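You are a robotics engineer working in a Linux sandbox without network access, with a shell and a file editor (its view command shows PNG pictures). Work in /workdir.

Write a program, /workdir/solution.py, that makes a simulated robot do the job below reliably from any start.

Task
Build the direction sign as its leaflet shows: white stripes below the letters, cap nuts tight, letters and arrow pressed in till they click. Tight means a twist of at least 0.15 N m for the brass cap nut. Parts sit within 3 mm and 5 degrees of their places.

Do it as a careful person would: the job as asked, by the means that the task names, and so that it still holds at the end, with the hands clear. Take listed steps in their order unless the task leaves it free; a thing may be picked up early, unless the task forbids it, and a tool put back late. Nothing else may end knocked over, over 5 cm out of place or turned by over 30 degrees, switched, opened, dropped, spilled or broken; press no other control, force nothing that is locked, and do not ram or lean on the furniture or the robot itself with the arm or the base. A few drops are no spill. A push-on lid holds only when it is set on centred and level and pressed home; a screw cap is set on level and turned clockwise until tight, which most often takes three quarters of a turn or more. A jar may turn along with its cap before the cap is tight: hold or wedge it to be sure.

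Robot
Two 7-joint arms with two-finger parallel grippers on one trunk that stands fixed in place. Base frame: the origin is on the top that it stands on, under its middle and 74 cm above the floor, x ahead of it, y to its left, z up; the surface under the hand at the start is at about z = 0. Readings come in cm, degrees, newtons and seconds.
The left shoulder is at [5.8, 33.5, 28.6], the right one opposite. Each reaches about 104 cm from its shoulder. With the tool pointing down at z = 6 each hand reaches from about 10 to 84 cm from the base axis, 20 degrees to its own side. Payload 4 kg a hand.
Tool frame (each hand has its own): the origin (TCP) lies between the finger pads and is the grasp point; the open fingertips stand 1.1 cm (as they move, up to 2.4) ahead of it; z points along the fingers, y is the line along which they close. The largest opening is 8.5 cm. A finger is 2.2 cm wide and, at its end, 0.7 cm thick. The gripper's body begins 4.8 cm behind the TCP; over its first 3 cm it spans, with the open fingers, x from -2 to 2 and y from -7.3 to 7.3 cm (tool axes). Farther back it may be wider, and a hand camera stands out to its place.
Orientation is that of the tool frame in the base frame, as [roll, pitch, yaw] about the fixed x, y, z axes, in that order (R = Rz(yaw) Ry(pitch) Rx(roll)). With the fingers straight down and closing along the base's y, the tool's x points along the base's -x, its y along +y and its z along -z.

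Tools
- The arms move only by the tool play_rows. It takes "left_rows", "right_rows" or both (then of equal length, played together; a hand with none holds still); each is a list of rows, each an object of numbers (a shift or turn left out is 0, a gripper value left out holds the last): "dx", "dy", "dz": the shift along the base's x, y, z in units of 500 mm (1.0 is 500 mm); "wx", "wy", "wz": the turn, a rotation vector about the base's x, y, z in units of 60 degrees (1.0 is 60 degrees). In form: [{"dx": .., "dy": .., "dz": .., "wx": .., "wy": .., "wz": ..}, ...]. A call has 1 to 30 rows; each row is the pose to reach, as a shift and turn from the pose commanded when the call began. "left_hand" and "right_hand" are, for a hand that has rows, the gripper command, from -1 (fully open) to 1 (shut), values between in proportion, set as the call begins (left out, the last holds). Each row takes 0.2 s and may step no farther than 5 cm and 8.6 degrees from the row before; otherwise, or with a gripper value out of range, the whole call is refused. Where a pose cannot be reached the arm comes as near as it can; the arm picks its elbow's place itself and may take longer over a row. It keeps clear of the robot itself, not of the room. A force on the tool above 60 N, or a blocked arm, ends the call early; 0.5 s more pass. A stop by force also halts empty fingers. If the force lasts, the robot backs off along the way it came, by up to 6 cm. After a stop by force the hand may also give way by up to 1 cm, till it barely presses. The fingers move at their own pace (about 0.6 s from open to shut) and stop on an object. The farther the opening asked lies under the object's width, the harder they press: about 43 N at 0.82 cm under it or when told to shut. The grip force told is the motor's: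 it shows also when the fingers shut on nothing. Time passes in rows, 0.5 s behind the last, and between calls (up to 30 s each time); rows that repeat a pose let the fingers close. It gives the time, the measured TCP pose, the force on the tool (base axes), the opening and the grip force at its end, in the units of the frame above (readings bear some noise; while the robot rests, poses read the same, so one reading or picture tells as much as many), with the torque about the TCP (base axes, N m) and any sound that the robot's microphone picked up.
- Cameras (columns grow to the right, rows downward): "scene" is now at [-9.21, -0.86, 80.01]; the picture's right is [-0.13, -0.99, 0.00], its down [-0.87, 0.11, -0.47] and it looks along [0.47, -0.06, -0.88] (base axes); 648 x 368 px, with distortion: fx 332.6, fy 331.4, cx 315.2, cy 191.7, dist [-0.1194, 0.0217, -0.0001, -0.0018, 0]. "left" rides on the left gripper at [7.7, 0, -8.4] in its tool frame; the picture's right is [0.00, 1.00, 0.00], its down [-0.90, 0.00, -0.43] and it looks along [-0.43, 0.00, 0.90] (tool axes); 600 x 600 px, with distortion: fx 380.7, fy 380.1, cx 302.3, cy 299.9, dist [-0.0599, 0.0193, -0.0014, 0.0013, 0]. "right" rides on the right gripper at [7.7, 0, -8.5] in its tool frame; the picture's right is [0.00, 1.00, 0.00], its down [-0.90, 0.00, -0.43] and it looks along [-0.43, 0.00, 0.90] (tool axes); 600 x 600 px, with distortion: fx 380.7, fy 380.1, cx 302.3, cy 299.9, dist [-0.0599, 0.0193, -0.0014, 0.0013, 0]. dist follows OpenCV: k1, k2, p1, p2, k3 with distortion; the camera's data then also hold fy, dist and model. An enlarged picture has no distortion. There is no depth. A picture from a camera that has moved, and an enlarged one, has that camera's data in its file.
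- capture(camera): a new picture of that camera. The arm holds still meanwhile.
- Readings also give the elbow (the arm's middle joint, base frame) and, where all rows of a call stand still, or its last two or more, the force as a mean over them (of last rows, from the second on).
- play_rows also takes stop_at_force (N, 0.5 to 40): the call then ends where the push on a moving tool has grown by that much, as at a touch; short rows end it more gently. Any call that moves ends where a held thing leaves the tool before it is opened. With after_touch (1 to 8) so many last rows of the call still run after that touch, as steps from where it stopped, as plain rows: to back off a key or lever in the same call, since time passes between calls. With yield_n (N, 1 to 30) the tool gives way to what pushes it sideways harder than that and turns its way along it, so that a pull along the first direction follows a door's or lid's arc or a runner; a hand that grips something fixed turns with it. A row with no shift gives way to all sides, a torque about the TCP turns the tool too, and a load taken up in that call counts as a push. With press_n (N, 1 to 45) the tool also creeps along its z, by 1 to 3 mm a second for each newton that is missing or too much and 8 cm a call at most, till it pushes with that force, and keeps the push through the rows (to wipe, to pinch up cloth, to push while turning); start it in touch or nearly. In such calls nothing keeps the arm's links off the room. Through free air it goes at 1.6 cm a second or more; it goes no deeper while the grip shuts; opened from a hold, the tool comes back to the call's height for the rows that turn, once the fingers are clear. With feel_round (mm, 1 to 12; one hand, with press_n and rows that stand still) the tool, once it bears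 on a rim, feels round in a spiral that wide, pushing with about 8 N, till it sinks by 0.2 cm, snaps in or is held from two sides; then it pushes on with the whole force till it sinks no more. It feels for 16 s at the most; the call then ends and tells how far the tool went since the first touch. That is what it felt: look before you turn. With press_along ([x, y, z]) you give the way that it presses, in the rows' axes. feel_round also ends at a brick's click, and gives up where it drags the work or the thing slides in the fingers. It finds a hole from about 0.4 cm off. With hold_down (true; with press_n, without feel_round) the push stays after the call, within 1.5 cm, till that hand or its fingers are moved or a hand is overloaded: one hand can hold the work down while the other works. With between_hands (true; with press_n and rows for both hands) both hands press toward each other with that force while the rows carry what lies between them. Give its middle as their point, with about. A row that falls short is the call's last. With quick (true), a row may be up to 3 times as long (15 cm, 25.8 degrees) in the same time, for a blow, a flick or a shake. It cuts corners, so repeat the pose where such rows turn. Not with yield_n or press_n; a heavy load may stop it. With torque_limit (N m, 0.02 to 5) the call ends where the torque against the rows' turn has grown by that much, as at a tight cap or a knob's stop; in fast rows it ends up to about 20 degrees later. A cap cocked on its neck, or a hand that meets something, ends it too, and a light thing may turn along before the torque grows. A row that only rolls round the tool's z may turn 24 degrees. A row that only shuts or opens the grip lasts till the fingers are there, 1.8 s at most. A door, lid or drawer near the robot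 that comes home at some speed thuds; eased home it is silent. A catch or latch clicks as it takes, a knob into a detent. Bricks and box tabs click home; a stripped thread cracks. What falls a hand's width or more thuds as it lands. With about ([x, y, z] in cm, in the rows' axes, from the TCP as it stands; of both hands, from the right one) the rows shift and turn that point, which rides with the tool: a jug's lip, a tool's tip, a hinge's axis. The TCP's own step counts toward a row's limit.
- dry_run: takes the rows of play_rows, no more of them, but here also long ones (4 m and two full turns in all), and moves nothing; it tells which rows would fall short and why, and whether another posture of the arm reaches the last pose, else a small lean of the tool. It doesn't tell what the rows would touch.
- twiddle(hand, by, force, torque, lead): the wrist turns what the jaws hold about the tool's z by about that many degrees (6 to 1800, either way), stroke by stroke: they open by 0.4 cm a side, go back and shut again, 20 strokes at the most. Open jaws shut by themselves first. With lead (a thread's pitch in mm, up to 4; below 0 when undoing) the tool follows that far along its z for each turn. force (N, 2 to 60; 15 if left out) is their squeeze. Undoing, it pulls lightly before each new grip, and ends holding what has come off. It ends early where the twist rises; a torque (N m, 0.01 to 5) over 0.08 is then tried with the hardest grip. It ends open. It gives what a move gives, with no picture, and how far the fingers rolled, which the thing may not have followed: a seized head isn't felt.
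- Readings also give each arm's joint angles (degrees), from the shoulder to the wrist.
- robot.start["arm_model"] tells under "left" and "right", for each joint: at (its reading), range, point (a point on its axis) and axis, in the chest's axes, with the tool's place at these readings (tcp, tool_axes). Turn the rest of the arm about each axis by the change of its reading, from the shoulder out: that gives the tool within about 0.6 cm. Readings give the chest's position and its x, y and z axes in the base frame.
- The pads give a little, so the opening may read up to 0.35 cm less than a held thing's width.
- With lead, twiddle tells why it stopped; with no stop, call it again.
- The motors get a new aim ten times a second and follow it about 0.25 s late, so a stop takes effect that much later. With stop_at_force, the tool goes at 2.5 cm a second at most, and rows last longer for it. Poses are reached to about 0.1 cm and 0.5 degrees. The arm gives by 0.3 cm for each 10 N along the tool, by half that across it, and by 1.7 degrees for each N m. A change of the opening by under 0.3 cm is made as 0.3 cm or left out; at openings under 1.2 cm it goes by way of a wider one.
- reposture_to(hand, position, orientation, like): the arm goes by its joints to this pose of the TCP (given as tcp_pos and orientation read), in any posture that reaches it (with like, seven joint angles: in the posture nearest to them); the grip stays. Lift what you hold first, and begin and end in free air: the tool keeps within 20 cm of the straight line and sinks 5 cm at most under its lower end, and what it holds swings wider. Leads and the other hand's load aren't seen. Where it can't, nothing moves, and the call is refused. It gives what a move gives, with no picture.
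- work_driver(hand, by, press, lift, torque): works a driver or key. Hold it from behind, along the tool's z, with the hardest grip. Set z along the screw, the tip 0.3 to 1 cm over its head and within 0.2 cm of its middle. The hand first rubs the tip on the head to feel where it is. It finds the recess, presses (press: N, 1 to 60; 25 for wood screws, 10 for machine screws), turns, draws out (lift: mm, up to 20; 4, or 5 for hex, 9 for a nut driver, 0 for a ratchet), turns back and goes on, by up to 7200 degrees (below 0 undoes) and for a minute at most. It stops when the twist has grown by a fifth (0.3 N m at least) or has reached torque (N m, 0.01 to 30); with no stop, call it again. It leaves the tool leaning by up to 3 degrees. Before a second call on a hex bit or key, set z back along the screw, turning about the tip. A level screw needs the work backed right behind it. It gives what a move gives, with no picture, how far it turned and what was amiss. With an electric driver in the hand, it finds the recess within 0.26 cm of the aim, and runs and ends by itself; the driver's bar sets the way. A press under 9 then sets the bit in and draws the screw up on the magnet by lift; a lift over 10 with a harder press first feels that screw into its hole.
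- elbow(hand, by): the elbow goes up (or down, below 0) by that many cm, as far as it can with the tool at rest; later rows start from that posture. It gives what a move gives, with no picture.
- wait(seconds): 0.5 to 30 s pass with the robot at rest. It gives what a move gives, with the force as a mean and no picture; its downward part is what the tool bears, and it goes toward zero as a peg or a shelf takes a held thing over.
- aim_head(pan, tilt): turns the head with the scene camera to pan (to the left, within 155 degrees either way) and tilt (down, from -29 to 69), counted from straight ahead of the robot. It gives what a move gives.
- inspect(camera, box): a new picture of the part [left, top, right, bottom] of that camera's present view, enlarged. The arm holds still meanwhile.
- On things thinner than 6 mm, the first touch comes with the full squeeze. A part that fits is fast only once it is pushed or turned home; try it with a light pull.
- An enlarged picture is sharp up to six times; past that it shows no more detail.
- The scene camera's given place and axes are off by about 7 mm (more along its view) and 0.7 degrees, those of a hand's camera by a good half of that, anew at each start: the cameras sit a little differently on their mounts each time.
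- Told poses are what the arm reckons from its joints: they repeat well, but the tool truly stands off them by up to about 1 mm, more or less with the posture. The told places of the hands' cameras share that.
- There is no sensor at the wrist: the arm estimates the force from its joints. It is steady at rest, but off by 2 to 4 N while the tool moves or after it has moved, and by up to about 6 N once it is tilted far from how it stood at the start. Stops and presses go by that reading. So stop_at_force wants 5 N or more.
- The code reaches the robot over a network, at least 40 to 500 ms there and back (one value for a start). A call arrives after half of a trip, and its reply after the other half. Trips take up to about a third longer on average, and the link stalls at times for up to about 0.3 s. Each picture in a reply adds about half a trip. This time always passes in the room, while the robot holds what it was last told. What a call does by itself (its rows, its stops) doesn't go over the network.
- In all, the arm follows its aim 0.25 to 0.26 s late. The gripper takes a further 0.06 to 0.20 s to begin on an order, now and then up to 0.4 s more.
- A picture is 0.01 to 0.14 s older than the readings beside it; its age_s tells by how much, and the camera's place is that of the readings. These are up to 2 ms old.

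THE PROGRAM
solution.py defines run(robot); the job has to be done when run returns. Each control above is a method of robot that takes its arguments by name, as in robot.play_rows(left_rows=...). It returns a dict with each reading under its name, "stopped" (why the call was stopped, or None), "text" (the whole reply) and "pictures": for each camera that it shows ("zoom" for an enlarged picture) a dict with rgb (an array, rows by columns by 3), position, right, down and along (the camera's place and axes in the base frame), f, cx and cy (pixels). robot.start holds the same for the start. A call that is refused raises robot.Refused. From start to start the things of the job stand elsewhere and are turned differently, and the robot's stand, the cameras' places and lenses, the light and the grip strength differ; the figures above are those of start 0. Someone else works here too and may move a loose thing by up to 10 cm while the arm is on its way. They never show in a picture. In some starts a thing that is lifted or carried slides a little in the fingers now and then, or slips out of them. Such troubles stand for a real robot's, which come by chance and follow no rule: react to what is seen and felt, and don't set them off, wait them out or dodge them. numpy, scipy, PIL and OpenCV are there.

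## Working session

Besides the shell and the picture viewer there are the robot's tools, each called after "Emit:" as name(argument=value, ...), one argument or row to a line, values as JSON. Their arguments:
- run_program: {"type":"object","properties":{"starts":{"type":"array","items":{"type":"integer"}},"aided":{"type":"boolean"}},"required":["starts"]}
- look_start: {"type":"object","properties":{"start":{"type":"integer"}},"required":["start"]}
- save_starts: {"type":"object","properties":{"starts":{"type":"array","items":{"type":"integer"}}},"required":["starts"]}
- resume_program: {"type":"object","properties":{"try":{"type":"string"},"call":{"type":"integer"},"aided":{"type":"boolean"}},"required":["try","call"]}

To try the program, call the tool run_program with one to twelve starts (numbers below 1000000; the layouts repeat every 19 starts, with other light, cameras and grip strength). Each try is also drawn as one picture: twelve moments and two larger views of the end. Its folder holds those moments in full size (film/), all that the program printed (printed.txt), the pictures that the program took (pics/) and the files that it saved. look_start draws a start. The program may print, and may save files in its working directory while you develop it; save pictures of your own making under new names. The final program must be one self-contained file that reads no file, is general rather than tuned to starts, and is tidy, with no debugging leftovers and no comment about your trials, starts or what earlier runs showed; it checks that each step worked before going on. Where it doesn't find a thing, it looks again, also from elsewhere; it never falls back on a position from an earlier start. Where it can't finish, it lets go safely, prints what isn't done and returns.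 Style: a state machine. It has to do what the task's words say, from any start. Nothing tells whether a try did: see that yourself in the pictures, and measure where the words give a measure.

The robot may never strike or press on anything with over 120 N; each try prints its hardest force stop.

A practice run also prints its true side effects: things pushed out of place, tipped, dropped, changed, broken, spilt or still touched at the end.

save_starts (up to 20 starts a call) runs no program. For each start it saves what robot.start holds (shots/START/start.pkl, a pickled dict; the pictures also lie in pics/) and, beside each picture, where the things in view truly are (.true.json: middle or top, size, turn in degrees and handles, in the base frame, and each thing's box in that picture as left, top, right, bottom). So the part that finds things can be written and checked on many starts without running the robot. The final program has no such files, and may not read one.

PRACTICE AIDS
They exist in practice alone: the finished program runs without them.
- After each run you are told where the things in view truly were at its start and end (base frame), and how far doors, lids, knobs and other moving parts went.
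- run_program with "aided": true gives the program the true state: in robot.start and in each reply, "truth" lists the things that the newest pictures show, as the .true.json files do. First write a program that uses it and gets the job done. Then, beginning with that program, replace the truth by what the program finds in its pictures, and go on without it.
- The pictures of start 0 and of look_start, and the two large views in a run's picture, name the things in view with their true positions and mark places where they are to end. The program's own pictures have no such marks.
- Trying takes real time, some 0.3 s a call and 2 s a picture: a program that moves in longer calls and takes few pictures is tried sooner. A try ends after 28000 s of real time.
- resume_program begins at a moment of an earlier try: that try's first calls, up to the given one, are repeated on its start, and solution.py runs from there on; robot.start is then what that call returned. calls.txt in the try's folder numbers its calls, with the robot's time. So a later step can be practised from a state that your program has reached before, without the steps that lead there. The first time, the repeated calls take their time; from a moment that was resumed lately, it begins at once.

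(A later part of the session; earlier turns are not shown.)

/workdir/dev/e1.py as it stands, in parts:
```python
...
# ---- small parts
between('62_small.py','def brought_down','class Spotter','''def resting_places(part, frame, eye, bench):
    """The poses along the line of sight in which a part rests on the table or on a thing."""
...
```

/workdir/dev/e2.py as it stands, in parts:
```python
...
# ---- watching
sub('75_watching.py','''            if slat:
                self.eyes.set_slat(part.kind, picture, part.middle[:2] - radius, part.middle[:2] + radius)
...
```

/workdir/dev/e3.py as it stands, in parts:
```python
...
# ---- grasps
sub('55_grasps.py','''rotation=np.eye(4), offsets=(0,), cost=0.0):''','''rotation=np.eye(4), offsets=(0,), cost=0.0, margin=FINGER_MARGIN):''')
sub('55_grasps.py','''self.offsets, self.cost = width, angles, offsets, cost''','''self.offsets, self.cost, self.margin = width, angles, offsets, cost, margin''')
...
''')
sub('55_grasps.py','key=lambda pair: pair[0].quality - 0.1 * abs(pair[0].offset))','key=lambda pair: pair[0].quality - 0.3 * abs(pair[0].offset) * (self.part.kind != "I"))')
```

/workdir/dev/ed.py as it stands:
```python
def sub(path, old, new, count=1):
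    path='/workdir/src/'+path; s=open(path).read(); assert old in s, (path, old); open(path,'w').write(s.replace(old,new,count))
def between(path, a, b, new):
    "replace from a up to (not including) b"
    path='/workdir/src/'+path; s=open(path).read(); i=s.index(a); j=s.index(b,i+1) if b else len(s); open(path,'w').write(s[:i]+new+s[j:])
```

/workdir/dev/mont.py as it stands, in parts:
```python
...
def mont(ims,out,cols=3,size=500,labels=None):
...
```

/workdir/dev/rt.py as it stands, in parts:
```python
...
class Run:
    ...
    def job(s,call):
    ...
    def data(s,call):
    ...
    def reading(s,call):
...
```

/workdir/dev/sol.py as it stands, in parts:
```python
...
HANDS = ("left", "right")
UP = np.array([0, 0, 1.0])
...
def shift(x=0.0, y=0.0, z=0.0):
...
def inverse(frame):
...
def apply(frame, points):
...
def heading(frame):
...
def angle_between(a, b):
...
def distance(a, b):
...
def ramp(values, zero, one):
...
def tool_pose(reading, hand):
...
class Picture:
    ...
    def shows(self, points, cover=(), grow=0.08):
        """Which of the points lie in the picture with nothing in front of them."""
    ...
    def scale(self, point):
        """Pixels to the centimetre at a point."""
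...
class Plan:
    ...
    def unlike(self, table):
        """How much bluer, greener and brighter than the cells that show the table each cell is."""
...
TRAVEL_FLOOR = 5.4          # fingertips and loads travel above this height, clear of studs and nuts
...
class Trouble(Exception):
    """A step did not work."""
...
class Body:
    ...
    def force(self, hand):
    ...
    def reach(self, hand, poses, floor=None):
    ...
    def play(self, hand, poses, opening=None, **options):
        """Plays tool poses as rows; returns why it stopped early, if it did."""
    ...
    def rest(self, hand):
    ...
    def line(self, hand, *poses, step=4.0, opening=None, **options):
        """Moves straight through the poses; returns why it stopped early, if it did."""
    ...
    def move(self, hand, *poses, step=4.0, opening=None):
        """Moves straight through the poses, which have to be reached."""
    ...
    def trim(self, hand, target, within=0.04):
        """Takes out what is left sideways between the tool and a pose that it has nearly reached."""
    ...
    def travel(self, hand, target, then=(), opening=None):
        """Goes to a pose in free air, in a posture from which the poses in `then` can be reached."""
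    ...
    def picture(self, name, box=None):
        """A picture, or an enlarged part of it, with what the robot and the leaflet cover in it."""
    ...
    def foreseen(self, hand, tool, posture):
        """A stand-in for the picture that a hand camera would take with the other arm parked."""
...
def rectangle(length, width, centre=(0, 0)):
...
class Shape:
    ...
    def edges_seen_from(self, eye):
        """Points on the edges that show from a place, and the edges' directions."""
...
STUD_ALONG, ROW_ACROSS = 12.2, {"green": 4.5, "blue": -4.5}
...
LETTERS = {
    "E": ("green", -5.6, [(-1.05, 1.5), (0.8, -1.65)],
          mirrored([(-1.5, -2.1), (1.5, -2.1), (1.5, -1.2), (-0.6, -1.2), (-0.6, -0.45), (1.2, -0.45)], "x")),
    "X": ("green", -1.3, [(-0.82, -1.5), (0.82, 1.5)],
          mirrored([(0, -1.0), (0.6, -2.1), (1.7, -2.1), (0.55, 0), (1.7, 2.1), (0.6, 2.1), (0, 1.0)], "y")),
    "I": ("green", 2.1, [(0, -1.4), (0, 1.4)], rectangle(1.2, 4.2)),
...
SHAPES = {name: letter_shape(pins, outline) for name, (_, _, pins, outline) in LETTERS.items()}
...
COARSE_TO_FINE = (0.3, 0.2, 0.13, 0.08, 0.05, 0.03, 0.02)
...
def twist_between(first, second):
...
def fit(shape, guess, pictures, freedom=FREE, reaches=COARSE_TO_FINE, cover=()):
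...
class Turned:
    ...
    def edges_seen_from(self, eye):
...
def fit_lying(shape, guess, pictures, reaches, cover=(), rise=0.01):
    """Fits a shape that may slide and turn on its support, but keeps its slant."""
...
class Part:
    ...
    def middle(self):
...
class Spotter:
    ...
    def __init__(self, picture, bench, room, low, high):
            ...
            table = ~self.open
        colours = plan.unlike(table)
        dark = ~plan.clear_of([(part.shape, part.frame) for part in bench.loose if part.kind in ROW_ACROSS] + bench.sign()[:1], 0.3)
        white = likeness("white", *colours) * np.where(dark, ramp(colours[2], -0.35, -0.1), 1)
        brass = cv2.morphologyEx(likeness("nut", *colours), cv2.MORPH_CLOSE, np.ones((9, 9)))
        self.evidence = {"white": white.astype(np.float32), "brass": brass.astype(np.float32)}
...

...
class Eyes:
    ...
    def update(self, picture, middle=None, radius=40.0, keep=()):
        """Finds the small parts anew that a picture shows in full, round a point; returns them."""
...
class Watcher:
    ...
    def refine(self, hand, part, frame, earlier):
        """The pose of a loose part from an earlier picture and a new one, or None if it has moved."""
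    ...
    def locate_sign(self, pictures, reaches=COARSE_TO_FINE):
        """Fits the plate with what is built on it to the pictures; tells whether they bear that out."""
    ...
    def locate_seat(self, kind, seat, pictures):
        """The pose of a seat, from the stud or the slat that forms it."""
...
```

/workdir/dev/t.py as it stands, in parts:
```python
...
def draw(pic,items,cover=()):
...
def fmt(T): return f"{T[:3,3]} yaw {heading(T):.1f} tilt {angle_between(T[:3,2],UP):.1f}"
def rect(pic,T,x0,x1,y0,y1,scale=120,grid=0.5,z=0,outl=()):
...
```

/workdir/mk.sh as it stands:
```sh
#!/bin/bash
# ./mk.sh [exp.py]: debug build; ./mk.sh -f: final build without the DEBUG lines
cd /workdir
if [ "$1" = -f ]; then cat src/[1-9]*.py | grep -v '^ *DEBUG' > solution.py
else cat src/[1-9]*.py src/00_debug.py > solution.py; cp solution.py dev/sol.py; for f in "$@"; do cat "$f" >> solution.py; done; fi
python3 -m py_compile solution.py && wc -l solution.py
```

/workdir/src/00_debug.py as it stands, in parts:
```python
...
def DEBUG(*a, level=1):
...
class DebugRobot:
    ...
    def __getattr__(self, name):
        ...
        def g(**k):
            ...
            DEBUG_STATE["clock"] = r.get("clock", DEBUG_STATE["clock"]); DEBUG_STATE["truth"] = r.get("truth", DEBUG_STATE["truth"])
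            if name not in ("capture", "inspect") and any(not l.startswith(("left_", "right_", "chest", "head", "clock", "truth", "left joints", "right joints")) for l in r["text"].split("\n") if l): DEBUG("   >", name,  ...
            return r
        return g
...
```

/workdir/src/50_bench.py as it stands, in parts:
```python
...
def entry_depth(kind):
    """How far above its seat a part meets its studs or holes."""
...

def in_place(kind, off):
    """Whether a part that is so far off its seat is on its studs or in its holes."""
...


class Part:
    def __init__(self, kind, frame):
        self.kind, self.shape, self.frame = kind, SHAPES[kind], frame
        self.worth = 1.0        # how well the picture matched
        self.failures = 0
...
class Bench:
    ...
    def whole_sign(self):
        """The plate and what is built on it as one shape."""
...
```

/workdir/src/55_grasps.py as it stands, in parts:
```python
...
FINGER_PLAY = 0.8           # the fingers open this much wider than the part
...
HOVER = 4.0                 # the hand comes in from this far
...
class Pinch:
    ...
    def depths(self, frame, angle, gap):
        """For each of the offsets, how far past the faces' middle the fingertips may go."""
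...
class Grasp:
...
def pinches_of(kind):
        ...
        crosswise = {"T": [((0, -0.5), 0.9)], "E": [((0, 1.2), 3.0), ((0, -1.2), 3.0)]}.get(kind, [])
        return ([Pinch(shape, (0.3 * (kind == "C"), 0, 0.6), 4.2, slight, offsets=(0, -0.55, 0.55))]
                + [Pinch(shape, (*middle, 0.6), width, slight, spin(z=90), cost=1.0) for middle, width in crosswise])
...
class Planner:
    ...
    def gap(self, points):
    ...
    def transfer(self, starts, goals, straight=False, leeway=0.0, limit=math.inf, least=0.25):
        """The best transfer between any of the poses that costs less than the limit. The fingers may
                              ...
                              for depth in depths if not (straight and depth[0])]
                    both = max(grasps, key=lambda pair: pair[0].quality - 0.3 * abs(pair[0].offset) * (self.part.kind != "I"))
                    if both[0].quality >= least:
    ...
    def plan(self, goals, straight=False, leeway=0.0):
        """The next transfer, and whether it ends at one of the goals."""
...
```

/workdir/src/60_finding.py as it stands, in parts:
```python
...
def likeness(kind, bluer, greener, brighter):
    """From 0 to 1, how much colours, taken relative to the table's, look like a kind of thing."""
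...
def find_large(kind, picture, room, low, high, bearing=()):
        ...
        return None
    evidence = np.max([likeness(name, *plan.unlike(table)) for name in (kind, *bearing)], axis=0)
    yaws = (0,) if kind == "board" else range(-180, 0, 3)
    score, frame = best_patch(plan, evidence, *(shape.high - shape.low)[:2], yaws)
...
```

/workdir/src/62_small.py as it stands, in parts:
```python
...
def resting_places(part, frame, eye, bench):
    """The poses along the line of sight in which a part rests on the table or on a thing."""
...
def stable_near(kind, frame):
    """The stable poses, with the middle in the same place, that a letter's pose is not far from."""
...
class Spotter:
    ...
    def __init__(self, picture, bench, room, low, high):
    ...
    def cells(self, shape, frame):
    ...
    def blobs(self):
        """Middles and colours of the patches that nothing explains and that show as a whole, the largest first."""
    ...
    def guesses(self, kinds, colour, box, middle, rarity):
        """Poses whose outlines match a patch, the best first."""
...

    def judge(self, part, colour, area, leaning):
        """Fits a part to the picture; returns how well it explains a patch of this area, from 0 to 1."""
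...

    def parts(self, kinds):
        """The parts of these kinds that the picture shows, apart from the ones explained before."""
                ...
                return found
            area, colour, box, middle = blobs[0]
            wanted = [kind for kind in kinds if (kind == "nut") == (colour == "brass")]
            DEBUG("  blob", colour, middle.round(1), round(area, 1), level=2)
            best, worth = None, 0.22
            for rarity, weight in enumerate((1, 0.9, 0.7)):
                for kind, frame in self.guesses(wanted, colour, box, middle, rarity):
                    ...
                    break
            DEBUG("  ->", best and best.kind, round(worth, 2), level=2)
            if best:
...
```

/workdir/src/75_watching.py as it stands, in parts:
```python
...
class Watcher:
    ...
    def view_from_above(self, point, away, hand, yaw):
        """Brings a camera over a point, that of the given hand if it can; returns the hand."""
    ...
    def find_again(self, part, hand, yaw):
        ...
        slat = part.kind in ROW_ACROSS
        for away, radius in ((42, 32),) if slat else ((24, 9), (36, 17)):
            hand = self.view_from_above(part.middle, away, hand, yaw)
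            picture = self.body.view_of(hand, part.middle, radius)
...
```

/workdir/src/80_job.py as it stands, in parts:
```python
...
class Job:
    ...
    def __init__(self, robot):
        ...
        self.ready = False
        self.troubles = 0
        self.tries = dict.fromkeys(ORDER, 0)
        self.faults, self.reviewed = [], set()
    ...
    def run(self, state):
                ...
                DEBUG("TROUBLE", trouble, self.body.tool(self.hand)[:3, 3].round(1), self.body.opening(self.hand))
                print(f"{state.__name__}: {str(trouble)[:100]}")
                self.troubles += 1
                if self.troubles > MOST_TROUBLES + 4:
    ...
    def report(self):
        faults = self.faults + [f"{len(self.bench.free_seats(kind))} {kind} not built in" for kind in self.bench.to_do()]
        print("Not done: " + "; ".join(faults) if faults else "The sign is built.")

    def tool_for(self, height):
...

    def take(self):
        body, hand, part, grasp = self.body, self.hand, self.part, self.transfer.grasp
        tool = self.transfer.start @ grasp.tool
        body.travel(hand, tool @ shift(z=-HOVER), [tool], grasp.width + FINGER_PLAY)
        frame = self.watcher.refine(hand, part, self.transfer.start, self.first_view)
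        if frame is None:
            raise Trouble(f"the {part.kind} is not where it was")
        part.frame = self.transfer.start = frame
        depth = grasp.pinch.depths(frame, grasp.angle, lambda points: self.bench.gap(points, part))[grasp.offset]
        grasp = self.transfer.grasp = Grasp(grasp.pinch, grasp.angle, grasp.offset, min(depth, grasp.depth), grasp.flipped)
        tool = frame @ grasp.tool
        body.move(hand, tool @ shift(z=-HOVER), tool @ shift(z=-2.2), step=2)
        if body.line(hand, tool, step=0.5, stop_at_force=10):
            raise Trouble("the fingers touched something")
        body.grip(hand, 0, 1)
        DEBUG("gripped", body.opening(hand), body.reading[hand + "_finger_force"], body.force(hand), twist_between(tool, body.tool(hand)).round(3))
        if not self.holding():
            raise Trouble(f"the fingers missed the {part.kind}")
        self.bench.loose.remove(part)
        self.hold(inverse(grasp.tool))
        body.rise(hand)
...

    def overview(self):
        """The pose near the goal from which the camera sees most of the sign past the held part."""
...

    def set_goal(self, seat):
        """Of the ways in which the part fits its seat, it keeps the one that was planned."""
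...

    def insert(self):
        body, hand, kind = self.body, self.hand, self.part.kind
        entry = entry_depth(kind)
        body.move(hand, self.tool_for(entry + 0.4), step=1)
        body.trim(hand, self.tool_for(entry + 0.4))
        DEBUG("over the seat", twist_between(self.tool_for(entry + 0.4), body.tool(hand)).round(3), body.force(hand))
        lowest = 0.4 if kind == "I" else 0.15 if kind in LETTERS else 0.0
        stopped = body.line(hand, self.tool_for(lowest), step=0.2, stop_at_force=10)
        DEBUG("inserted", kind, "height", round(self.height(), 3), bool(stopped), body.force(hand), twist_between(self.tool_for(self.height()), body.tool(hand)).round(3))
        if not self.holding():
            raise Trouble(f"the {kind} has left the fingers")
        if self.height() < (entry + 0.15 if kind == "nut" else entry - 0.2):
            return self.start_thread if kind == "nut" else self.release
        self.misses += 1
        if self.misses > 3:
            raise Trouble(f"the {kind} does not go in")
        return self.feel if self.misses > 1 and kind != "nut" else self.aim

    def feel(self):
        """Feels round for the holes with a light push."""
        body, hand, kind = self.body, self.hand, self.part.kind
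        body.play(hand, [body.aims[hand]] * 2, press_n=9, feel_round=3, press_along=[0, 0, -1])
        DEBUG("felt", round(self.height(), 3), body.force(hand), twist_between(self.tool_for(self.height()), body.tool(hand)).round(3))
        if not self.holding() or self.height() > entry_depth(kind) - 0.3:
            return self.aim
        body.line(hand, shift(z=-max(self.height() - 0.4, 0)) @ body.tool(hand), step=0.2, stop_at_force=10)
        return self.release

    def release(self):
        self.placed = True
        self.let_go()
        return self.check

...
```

```bash
cd /workdir/dev; cat > e4.py <<'E'
from ed import *
sub('55_grasps.py',', 4.2, slight, offsets=(0, -0.55, 0.55))]',', 4.2, slight)]')
sub('55_grasps.py','key=lambda pair: pair[0].quality - 0.3 * abs(pair[0].offset) * (self.part.kind != "I"))','key=lambda pair: pair[0].quality - 0.1 * abs(pair[0].offset))')
# ---- job
between('80_job.py','    def take(self):','        body.move(hand, tool @ shift(z=-HOVER), tool @ shift(z=-2.2)','''    def take(self):
        body, hand, part, grasp = self.body, self.hand, self.part, self.transfer.grasp
        tool = self.transfer.start @ grasp.tool
        body.travel(hand, tool @ shift(z=-HOVER), [tool], grasp.width + FINGER_PLAY)
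        frame = self.watcher.refine(hand, part, self.transfer.start, self.first_view)
        if frame is None:
            raise Trouble(f"the {part.kind} is not where it was")
        change = twist_between(self.transfer.start, frame)
        part.frame = self.transfer.start = frame
        depth = grasp.pinch.depths(frame, grasp.angle, lambda points: self.bench.gap(points, part))[grasp.offset]
        if np.linalg.norm(change[:3]) > 0.6 or np.linalg.norm(change[3:]) > 5 or depth < grasp.depth - 0.16:
            self.misses += 1
            if self.misses > 3:
                raise Trouble(f"the pictures do not agree on how the {part.kind} lies")
            self.plan()
            return self.take
        self.misses = 0
        grasp = self.transfer.grasp = Grasp(grasp.pinch, grasp.angle, grasp.offset, min(depth, grasp.depth), grasp.flipped)
        tool = frame @ grasp.tool
''')
between('80_job.py','    def overview(self):','    def set_goal(','''    def stations(self):
        """Poses near the goal from which the camera sees the sign past the held part: for a slat, one for each end."""
        body, hand, plate = self.body, self.hand, self.bench.plate.frame
        over = self.tool_for(entry_depth(self.part.kind))
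        if self.part.kind not in ROW_ACROSS:
            return [shift(z=8 if body.reach(hand, [shift(z=8) @ over, over])[0] is not None else 3) @ over]
        sign, options = self.bench.whole_sign(), []
        for x, y in itertools.product((-14, -8, 0, 8, 14), (-10, 10)):
            tool = shift(z=10) @ over @ shift(x, y)
            posture, _ = body.reach(hand, [tool, over], TRAVEL_FLOOR)
            if posture is not None:
                view = body.foreseen(hand, tool, posture)
                points = sign.edges_seen_from(apply(inverse(plate), view.eye))[0]
                points = points[view.shows(apply(plate, points), [(self.part.shape, tool @ self.held)], 0.3)]
                options.append(([np.sum(np.linalg.norm(points - apply(self.seat, (along, 0, 0)), axis=1) < 4) * view.scale(
                    apply(plate @ self.seat, (along, 0, 0))) for along in (-STUD_ALONG, STUD_ALONG)], tool))
        return [max(options, key=lambda option: option[0][end], default=(0, shift(z=3) @ over))[1] for end in (0, 1)]

    def aim(self):
        """Finds the held part and its seat in the same pictures."""
        body, hand, kind = self.body, self.hand, self.part.kind
        pictures = []
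        for station in self.stations():
            body.travel(hand, station, [self.tool_for(entry_depth(kind) + 2), self.tool_for(0)])
            self.check_held()
            pictures.append(self.with_load(body.picture(hand)))
        if not self.watcher.locate_sign(pictures, (0.6, 0.4) + COARSE_TO_FINE):
            return self.follow_sign
        self.set_goal(self.bench.plate.frame @ self.seat)
        body.move(hand, self.tool_for(entry_depth(kind) + 2))
        body.rest(hand)
        close = self.check_held()
        pictures.append(self.with_load(body.picture(hand)))
        if not self.watcher.locate_sign(pictures, COARSE_TO_FINE[2:]):
            return self.follow_sign
        self.set_goal(self.watcher.locate_seat(kind, self.seat, [pictures[-1], close]))
        return self.insert

''')
between('80_job.py','    def insert(self):','    def release(self):','''    def insert(self):
        body, hand, kind = self.body, self.hand, self.part.kind
        above = self.tool_for(entry_depth(kind) + 0.4)
        body.move(hand, above, step=1)
        body.trim(hand, above)
        DEBUG("over the seat", twist_between(above, body.tool(hand)).round(3), body.force(hand))
        stopped = body.line(hand, self.tool_for(release_height(kind)), step=0.2, stop_at_force=10)
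        DEBUG("inserted", kind, "height", round(self.height(), 3), bool(stopped), body.force(hand), twist_between(self.tool_for(self.height()), body.tool(hand)).round(3))
        if stopped and not self.gone_in() and kind not in ("nut", *ROW_ACROSS):
            self.feel()
        if self.gone_in():
            return self.start_thread if kind == "nut" else self.release
        self.misses += 1
        if self.misses > 3:
            raise Trouble(f"the {kind} does not go in")
        return self.aim

    def gone_in(self):
        kind = self.part.kind
        if not self.holding():
            raise Trouble(f"the {kind} has left the fingers")
        return self.height() < (entry_depth(kind) + 0.15 if kind == "nut" else 1.5 if kind == "barrel" else release_height(kind) + 0.25)

    def feel(self):
        """Feels round for the holes with a light push, and goes on into them."""
        body, hand, kind = self.body, self.hand, self.part.kind
        body.play(hand, [body.aims[hand]] * 2, press_n=9, feel_round=3, press_along=[0, 0, -1])
        DEBUG("felt", round(self.height(), 3), body.force(hand), twist_between(self.tool_for(self.height()), body.tool(hand)).round(3))
        if release_height(kind) + 0.1 < self.height() < entry_depth(kind) - 0.2:
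            body.line(hand, shift(z=release_height(kind) - self.height()) @ body.tool(hand), step=0.2, stop_at_force=10)

''')
sub('50_bench.py','def in_place(','''def release_height(kind):
    """How far above its seat a part is let go."""
    return 0.4 if kind == "I" else 0.15 if kind in LETTERS else 0.0


def in_place(''')
sub('80_job.py','''                print(f"{state.__name__}: {str(trouble)[:100]}")
''','''                self.last_trouble = str(trouble)
''')
sub('80_job.py','''        self.troubles = 0
''','''        self.troubles, self.last_trouble = 0, None
''')
sub('80_job.py','''        print("Not done: " + "; ".join(faults) if faults else "The sign is built.")''','''        print(f"Not done: {'; '.join(faults)}. The last trouble: {self.last_trouble}." if faults else "The sign is built.")
        DEBUG; print("troubles", self.troubles)''')
sub('00_debug.py','''"left joints", "right joints")) for l in r["text"].split("\\n") if l)''','''"left joints", "right joints", "stops so far")) for l in r["text"].split("\\n") if l)''')
E
python3 e4.py; cd ..; ./mk.sh; grep -h "stops so far" runs/019_start0/log.txt | head -3 | cut -c1-300; grep -h "felt" -A3 runs/019_start*/log.txt | grep -v "==\|  >" | cut -c1-150 | head -20
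```

```text
2580 solution.py
[84 149s] felt 0.108 [ 1.2 -0.5  1.7] [ 0.147  0.238  0.003  0.095  0.156 -0.099]
[88 152s] seated barrel [ 0.046  0.024  0.109 -0.107  0.15   0.005] 0.97 [33.141 -9.112 -0.   ] -91.01
--
[118 200s] felt 0.133 [-1.5  1.2  1. ] [ 0.018  0.24  -0.001  0.187  0.704  0.095]
[122 203s] seated barrel [-0.01   0.039  0.11  -0.08  -0.041  0.012] 0.93 [33.137 -9.075  0.049] -90.98
--
[243 401s] felt 0.033 [-1.3  1.   3. ] [ 0.077  0.118  0.001  0.168  0.452 -0.371]
[247 404s] seated blue [-0.033 -0.035  0.036 -0.01   0.192  0.22 ] 0.92 [33.298 -9.149  0.011] -91.29
--
[662 1290s] felt 0.052 [ 0.5 -1.3  0.6] [-0.157  0.029 -0.    -0.625  0.403 -0.48 ]
[666 1294s] seated X [-0.028  0.038  0.09   0.27   0.099  0.216] 0.97 [33.155 -9.018 -0.062] -90.47
--
[707 1361s] felt 0.074 [ 0.8 -1.3  3. ] [-0.209  0.125 -0.004  1.293  1.064 -0.99 ]
[711 1365s] seated T [-0.02   0.025  0.045  0.161 -0.597  0.352] 0.96 [33.145 -9.037 -0.049] -90.44
--
[781 1475s] felt 0.135 [1.4 1.5 0.6] [ 0.174  0.072 -0.     0.24  -0.314  0.499]
[785 1479s] seated C [-0.026 -0.033  0.107 -0.152  0.09  -0.353] 0.96 [33.1   -9.033  0.016] -90.93
--
[826 1542s] felt 0.047 [ 0.4 -1.   1.1] [ 0.327  0.107 -0.005 -0.486  0.953  0.156]
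[830 1546s] seated arrow [ 0.057 -0.018 -0.172  0.196 10.56   0.008] 0.86 [33.164 -9.056 -0.053] -90.41
```

```bash
cd /workdir/dev; python3 - <<'E'
from ed import *
sub('80_job.py','kind not in ("nut", *ROW_ACROSS):','kind != "nut":')
E
cd ..; ./mk.sh; W=200 dev/L 019_start5 222 250 "large|plate|seated|TROUBLE|==" | head -24; cd dev; python3 - <<'E'
from rt import *
r=Run('019_start5'); cs=[c for c in r.files if 228<=c<=250]; print([(c,r.replies[c][1]['camera']) for c in cs])
mont([r.data(c)['rgb'] for c in cs[:6]],'/workdir/view/a.png',cols=3,size=450,labels=[str(c) for c in cs[:6]])
E
```

```text
2580 solution.py
[222 380s] plate [ 34.82 -18.496 0.055] -87.81 [ 0.041 0.022 -0.041 0.068 0.003 -0.073] 0.68 0.56
[222 380s] == insert blue right cpu 44
[225 387s] == release blue right cpu 44
[227 390s] == check blue right cpu 44
[228 390s] seated blue [-0.011 -0.083 0.601 0.058 -0.438 -0.024] 0.43 [ 34.812 -18.517 0.053] -87.78
[231 397s] plate [ 34.825 -18.445 0.043] -87.54 [-0.071 0.016 -0.01 0.04 0.581 0.239] 0.54 0.42
[233 399s] seated blue [-0.02 -0.082 0.225 0.078 0.177 -0.192] 0.42 [ 34.817 -18.461 0.044] -87.48
[236 403s] large blue 0.42
[236 403s] TROUBLE the blue is not in its seat [ 30.3 -10.4 33.8] 6.65
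[236 403s] == recover blue right cpu 45
[236 403s] == choose blue right cpu 45
[239 407s] large blue 0.19
[243 417s] large blue 0.2
[246 422s] large blue 0.2
[249 427s] large blue 0.21
[(228, 'right'), (231, 'right'), (233, 'right'), (236, 'right'), (239, 'right'), (243, 'left'), (246, 'left'), (249, 'left')]
```

View /workdir/view/a.png

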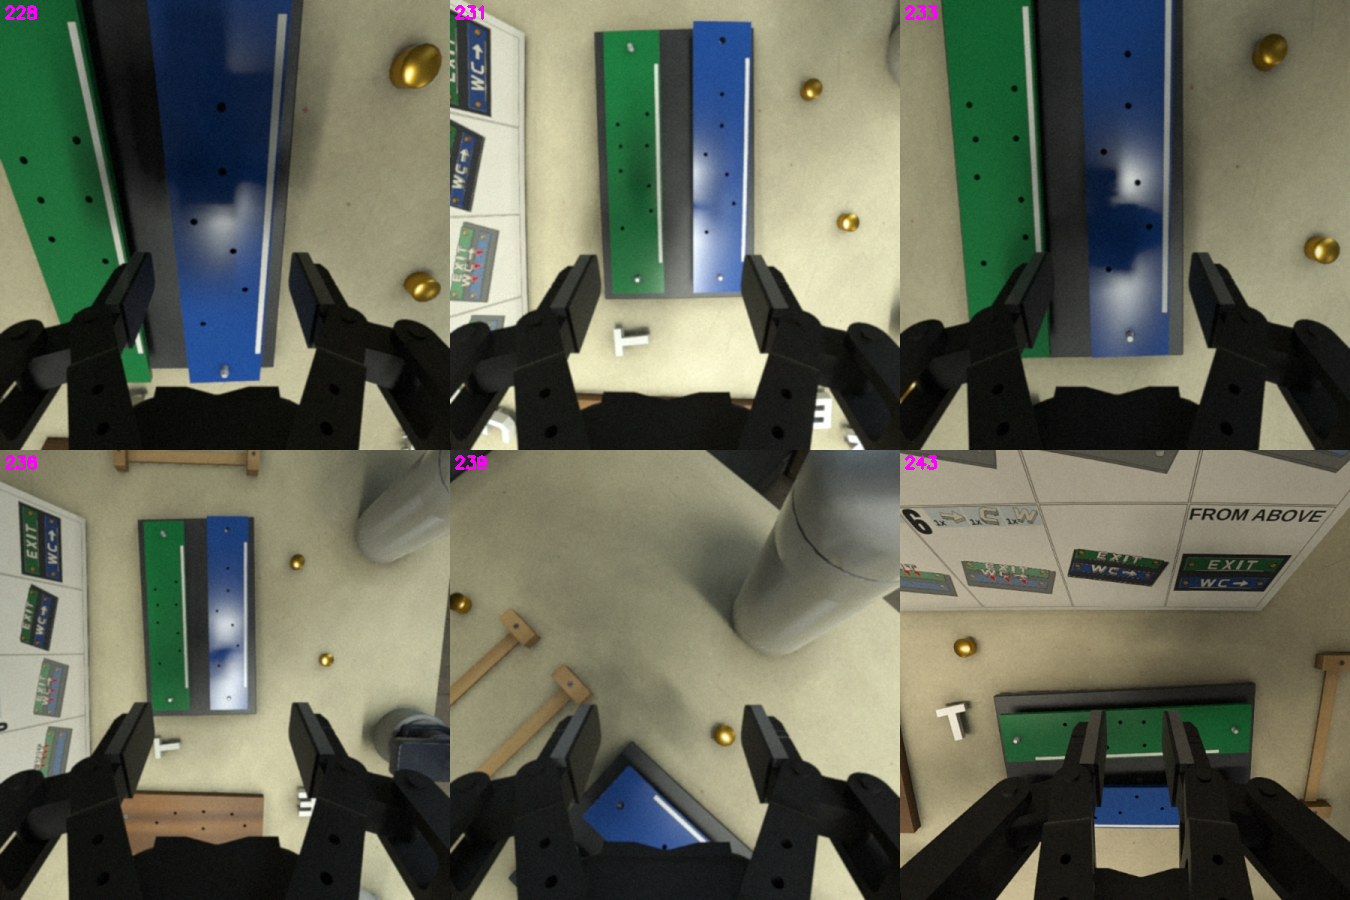

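```bash
cd /workdir/dev; python3 - <<'E'
from ed import *
sub('60_finding.py','''    evidence = np.max([likeness(name, *plan.unlike(table)) for name in (kind, *bearing)], axis=0)
''','''    colours = plan.unlike(table)
    glare = 0.55 * likeness("white", *colours) * ramp(colours[2], -0.7, -0.4)
    evidence = np.max([likeness(name, *colours) for name in (kind, *bearing)] + [glare] * (kind != "board"), axis=0)
''')
sub('75_watching.py','''        for away, radius in ((42, 32),) if slat else ((24, 9), (36, 17)):
            hand = self.view_from_above(part.middle, away, hand, yaw)''','''        for away, radius, round_by in ((42, 32, 0), (46, 32, 60)) if slat else ((24, 9, 0), (36, 17, 45)):
            hand = self.view_from_above(part.middle, away, hand, yaw + round_by)''')
E
cd ..; ./mk.sh; cd dev; cat > q12.py <<'E'
from rt import *
import sys
sol.DEBUG_LEVEL=0
NAME={'standoff barrel':'barrel','brass cap nut':'nut','white pinned arrow':'arrow',**{f'white letter {k.lower()}':k for k in 'EXITWC'}}
def truth(r,c):
    return [(NAME[t['name']],np.array(t['centre']),t.get('tilt',0)) for t in r.replies[c][2].get('truth',[]) if t['name'] in NAME]
def judge(found,tr):
    out=[]
    for p in found:
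        d=[(np.linalg.norm((c-p.middle)[:2]),k,t,c) for k,c,t in tr]; d=min(d,key=lambda x:x[0],default=(9,))
        tilt=angle_between(p.frame[:3,2],UP)
        if d[0]>1.5: out.append(f"?{p.kind}{p.middle.round(1)} w{p.worth:.2f}") if p.kind not in('C','arrow') else None
        elif d[1]!=p.kind or d[0]>0.7 or abs(tilt-d[2])>4 and abs(tilt+d[2]-180)>4: out.append(f"{p.kind}/{d[1]} {p.middle.round(1)} d{d[0]:.1f} tilt {tilt:.0f}/{d[2]:.0f} w{p.worth:.2f}")
    return out
if __name__=='__main__':
  for s in map(int,sys.argv[1:]):
    r=Run(f'019_start{s}'); n=0; t0=time.time()
    log=open(r.dir+'/log.txt').read().split('\n')
    looks=[int(l[1:].split()[0]) for l in log if '== look' in l and 'green' not in l and 'blue' not in l]
    last=None
    for c in looks:
        j=r.job(c)
        if j.part is None or (last is not None and np.linalg.norm(j.part.middle-last)<0.4): continue
        last=j.part.middle
        pc=min([x for x in r.files if x>c],default=None)
        if pc is None or r.replies[pc][0]!='inspect': continue
        be=j.bench; be.loose=[o for o in be.loose if o is not j.part]
        j.body.tools={h:tool_pose(r.reading(pc),h) for h in HANDS}
        pic=r.pic(j,pc); found=j.eyes.update(pic,j.part.middle,9); n+=1
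        tr=truth(r,pc); bad=judge(found,tr)
        if not any(p.kind==j.part.kind for p in found): bad.append('MISSING '+j.part.kind+str(j.part.middle.round(1)))
        if bad: print(s,pc,bad)
    print('start',s,n,'looks',round(time.time()-t0),'s')
E
(python3 q12.py 0 2 4 6 8 > /tmp/a.txt 2>&1 &) ; python3 q12.py 1 3 5 7 9 > /tmp/b.txt 2>&1; sleep 20; cat /tmp/a.txt /tmp/b.txt | cut -c1-220
```

```text
2582 solution.py
start 0 19 looks 14 s
2 508 ['I/I [48.6 40.   1.1] d0.5 tilt 78/90 w0.63']
2 641 ['T/T [20.5 20.8  1.9] d0.5 tilt 0/18 w0.56']
2 651 ['T/T [20.  20.4  1.9] d0.5 tilt 0/18 w0.59']
2 659 ['T/T [20.  20.5  1.9] d0.4 tilt 0/18 w0.66']
2 685 ['T/T [19.6 19.6  1.4] d0.4 tilt 0/18 w0.75']
2 687 ['T/T [19.5 19.6  1.4] d0.4 tilt 0/18 w0.63']
2 883 ['MISSING arrow[ 26.9 -14.5   5. ]']
start 2 23 looks 17 s
start 4 3 looks 1 s
6 123 ['MISSING barrel[53.8 20.4  0.9]']
start 6 5 looks 2 s
start 8 6 looks 2 s
start 1 4 looks 3 s
3 821 ['T/T [20.8 22.8  1.4] d0.4 tilt 0/18 w0.70']
start 3 20 looks 15 s
start 5 4 looks 2 s
7 215 ['MISSING nut[ 46.2 -16.5   0.6]']
7 286 ['MISSING nut[ 35.9 -35.5   0.6]']
7 579 ['E/E [57.8 13.1  1.3] d0.2 tilt 18/0 w0.58']
start 7 23 looks 24 s
9 460 ['MISSING nut[12.9 -9.2  0.6]']
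9 639 ['T/T [19.6 -3.5  1.4] d0.4 tilt 0/18 w0.71']
start 9 24 looks 19 s
```

```bash
cd /workdir/dev; python3 - <<'E'
from ed import *
between('62_small.py','''            best, worth = None, 0.22
''','''            DEBUG("  ->"''','''            best = self.identify(wanted, colour, area, box, middle)
''')
sub('62_small.py','DEBUG("  ->", best and best.kind, round(worth, 2), level=2)','DEBUG("  ->", best and (best.kind, round(best.worth, 2)), level=2)')
sub('62_small.py','''    def parts(self, kinds):''','''    def identify(self, kinds, colour, area, box, middle):
        """The part that explains a patch best, or None. Rarer ways to lie are tried only if the usual ones fit badly."""
        tried = [Part("nut", None)]
        tried[0].worth = 0.22

        def best():
            return max(tried, key=lambda part: part.worth)

        def attempt(kind, frame, weight, leaning):
            if best().worth < 0.85:
                tried.append(Part(kind, frame))
                tried[-1].worth = 0.0
                tried[-1].worth = weight * self.judge(tried[-1], colour, area, leaning)

        for rarity, weight in enumerate((1, 0.9, 0.7)):
            for kind, frame in self.guesses(kinds, colour, box, middle, rarity):
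                attempt(kind, frame, weight, rarity == 1)
            leader = best()
            if leader.kind in LETTERS and rarity < 2:
                for frame in stable_near(leader.kind, leader.frame):
                    attempt(leader.kind, frame, 1 if rarity == 0 else 0.95, False)
                attempt(leader.kind, best().frame, 0.9, True)
            if best().worth > 0.55:
                break
        return best() if best() is not tried[0] else None

    def parts(self, kinds):''')
E
for a in "6 121 125" "7 213 217" "7 284 288" "9 458 462"; do set -- $a; W=160 ./L 019_start$1 $2 $3 "seen|TROUBLE"; done
```

```text
[123 201s] seen left
[125 203s] seen left ('I', [44.0, 31.9, 0.9], 0.54) ('barrel', [55.0, 29.6, 0.9], 0.76)
[215 359s] seen left ('nut', [29.0, -31.6, 0.6], 0.8)
[286 513s] seen right ('nut', [38.5, -65.1, 0.6], 0.87)
[460 784s] seen left
[462 786s] seen left ('nut', [3.3, -8.2, 0.6], 0.86)
```

```bash
cd /workdir/dev; python3 - <<'E'
from ed import *
between('62_small.py','    def judge(self','    def parts(self','''    def judged(self, kind, frame, patch, leaning, weight):
        """A part fitted to the picture; its worth tells how well it explains a patch, from 0 to 1."""
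        part, (area, colour) = Part(kind, frame, 0.0), patch[:2]
        reaches, eye = (0.2, 0.13, 0.08, 0.05, 0.03), self.picture.eye
        fits = [fit(part.shape, guess, [self.picture], (1, 1, 0.3, 15, 15, 30), reaches) if leaning
                else fit_lying(part.shape, guess, [self.picture], reaches) for guess in resting_places(part, frame, eye, self.bench)]
        frame, edges = max(fits, key=lambda way: way[1] - 0.03 * apply(way[0], part.shape.middle)[2], default=(frame, 0))
        part.frame = min(resting_places(part, frame, eye, self.bench), key=lambda place: distance(place, frame), default=frame)
        filled = self.evidence[colour][(self.cells(part.shape, frame) > 0) & self.open]
        full = min(1.0, filled.sum() / max(len(filled), 1) / (0.9 if kind in LETTERS else 0.7))
        DEBUG("   judge", kind, part.middle.round(1), round(heading(frame)), round(angle_between(frame[:3, 2], UP)), round(edges, 2), round(full, 2), np.sum(filled > .5) / 64, level=3)
        if edges > (0.3 if kind == "barrel" else 0.45) and full > 0.6:
            part.worth = weight * edges * full ** 2 * min(1.0, np.sum(filled > 0.5) / self.plan.scale ** 2 / area)
        return part

    def identify(self, kinds, patch):
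        """The part that explains a patch best, or None. Rarer ways to lie are tried only if the usual ones fit badly."""
        tried, best = [], None
        for rarity, weight in enumerate((1, 0.9, 0.7)):
            for kind, frame in self.guesses(kinds, *patch[1:], rarity):
                tried.append(self.judged(kind, frame, patch, rarity == 1, weight))
                if tried[-1].worth > 0.85:
                    return tried[-1]
            best = max(tried, key=lambda part: part.worth, default=None)
            if best and best.kind in LETTERS and rarity < 2:
                tried += [self.judged(best.kind, frame, patch, False, weight) for frame in stable_near(best.kind, best.frame)]
                tried.append(self.judged(best.kind, best.frame, patch, True, 0.9))
                best = max(tried, key=lambda part: part.worth)
            if best and best.worth > 0.55:
                break
        return best if best and best.worth > 0.22 else None

''')
between('62_small.py','            area, colour, box, middle = blobs[0]','            DEBUG("  ->"','''            _, colour, box, _ = blobs[0]
            DEBUG("  blob", colour, blobs[0][3].round(1), round(blobs[0][0], 1), level=2)
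            best = self.identify([kind for kind in kinds if (kind == "nut") == (colour == "brass")], blobs[0])
''')
sub('50_bench.py','''    def __init__(self, kind, frame):
        self.kind, self.shape, self.frame = kind, SHAPES[kind], frame
        self.worth = 1.0        # how well the picture matched''','''    def __init__(self, kind, frame, worth=1.0):
        self.kind, self.shape, self.frame = kind, SHAPES[kind], frame
        self.worth = worth      # how well the picture matched''')
E
cd ..; ./mk.sh; cd dev; (python3 q12.py 0 2 4 6 8 > /tmp/a.txt 2>&1 &) ; python3 q12.py 1 3 5 7 9 > /tmp/b.txt 2>&1; sleep 10; cat /tmp/a.txt /tmp/b.txt | cut -c1-220
```

```text
2585 solution.py
start 0 19 looks 19 s
2 508 ['I/I [48.7 40.   1.2] d0.5 tilt 84/90 w0.58']
2 542 ['I/I [52.1 41.   1. ] d0.4 tilt 82/90 w0.66']
2 641 ['T/T [20.5 20.8  1.9] d0.5 tilt 0/18 w0.56']
2 651 ['T/T [20.  20.4  1.9] d0.5 tilt 0/18 w0.59']
2 659 ['T/T [20.  20.5  1.9] d0.4 tilt 0/18 w0.66']
2 677 ['T/T [20.5 20.9  1.9] d0.5 tilt 0/18 w0.51']
2 883 ['?T[25.5 -7.9  6.2] w0.24', 'MISSING arrow[ 26.9 -14.5   5. ]']
start 2 23 looks 21 s
start 4 3 looks 1 s
6 123 ['MISSING barrel[53.8 20.4  0.9]']
start 6 5 looks 2 s
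start 8 6 looks 2 s
start 1 4 looks 3 s
start 3 20 looks 17 s
start 5 4 looks 2 s
7 215 ['MISSING nut[ 46.2 -16.5   0.6]']
7 286 ['MISSING nut[ 35.9 -35.5   0.6]']
start 7 23 looks 31 s
9 460 ['MISSING nut[12.9 -9.2  0.6]']
start 9 24 looks 27 s
```

```bash
cd /workdir/dev; cat > q13.py <<'E'
from q12 import *
sol.DEBUG_LEVEL=3
r=Run('019_start2'); ims=[]
for pc in (651,508):
    j=r.job(pc-1); print(j.state,j.part.kind,fmt(j.bench.fixtures[0].frame)); be=j.bench; be.loose=[o for o in be.loose if o is not j.part]
    j.body.tools={h:tool_pose(r.reading(pc),h) for h in HANDS}
    pic=r.pic(j,pc); found=j.eyes.update(pic,j.part.middle,9); print([t for t in truth(r,pc) if t[0]==j.part.kind])
    ims.append(draw(pic,[(p.shape,p.frame) for p in found+be.fixtures[:1]]))
mont(ims,'/workdir/view/a.png',cols=2,size=600)
E
python3 q13.py | cut -c1-120 | head -60
```

```text
look T [36.091 23.971 -0.052] yaw 0.2 tilt 0.1
  blob white [20.4 21.1  1. ] 6.9
   judge T [20.  20.4  1.9] -51 0 0.65 0.99 6.375
   judge arrow [20.7 20.9  1.9] 37 0 0.33 0.74 6.4375
   judge arrow [20.1 21.1  1.3] 55 24 0.22 0.71 6.3125
   judge T [21.8 20.7  2.7] 71 0 0.19 0.69 4.671875
   judge T [20.  20.5  1.4] 130 0 0.46 0.72 4.453125
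   judge T [20.  20.4  1.9] -51 0 0.65 0.99 6.375
   judge T [19.9 20.5  2.6] -52 18 0.53 0.96 6.90625
   judge T [20.1 20.5  1.7] -52 12 0.56 0.94 6.40625
  -> ('T', 0.59)
seen right ('T', [20.0, 20.4, 1.9], 0.59)
[('T', array([19.8, 20.9,  0.8]), 18)]
look I [36.091 23.971 -0.052] yaw 0.2 tilt 0.1
  blob white [48.8 40.2  1. ] 5.3
   judge I [48.7 40.1  0.6] 132 90 0.57 0.98 5.4375
   judge I [48.6 40.1  0.6] -46 90 0.59 0.94 5.203125
   judge T [48.6 40.1  1.2] -131 18 0.25 0.78 5.546875
   judge T [48.7 40.   1.2] 52 18 0.32 0.8 5.171875
   judge arrow [48.2 40.5  1.4] 142 0 0.4 0.69 5.625
   judge I [48.7 40.1  0.6] 130 90 0.56 0.98 5.46875
   judge I [48.7 40.   1.2] 119 84 0.66 0.98 5.515625
  -> ('I', 0.58)
seen left ('I', [48.7, 40.0, 1.2], 0.58)
[('I', array([49. , 40.4,  0.6]), 90)]
```

View /workdir/view/a.png

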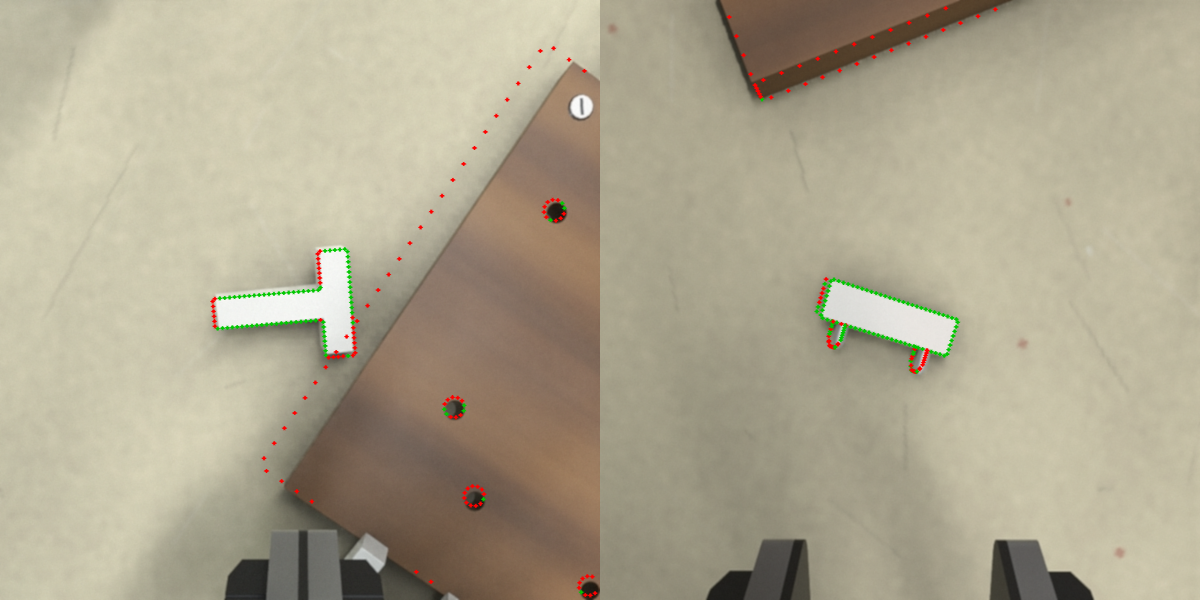

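```bash
cd /workdir/dev; cat > q14.py <<'E'
from rt import *
ims=[]
for s in (0,2,4,9):
    r=Run(f'019_start{s}'); j=r.job(70); T=j.bench.fixtures[0].frame
    c=min(c for c in r.files if r.replies[c][1]['camera']=='left'); j.body.tools={h:tool_pose(r.reading(c),h) for h in HANDS}
    ims.append(rect(r.pic(j,c),T,-16,16,-10,10,scale=24,grid=2,z=1.4,outl=[rectangle(28,16)]))
    print(s,fmt(T),[(t['name'],t['centre'],t['size']) for t in r.replies[c][2]['truth'] if 'board' in t['name'] or 'block' in t['name']])
cv2.imwrite('/workdir/view/a.png',np.vstack([np.hstack(ims[:2]),np.hstack(ims[2:])])[:,:,::-1])
E
python3 q14.py
```

```text
0 [36.294 23.992 -0.051] yaw 0.1 tilt 0.0 []
2 [36.091 23.971 -0.052] yaw 0.2 tilt 0.1 []
4 [26.239 23.999 -0.092] yaw 0.6 tilt 0.1 []
9 [36.172 19.015 -0.009] yaw 0.4 tilt 0.1 []
```

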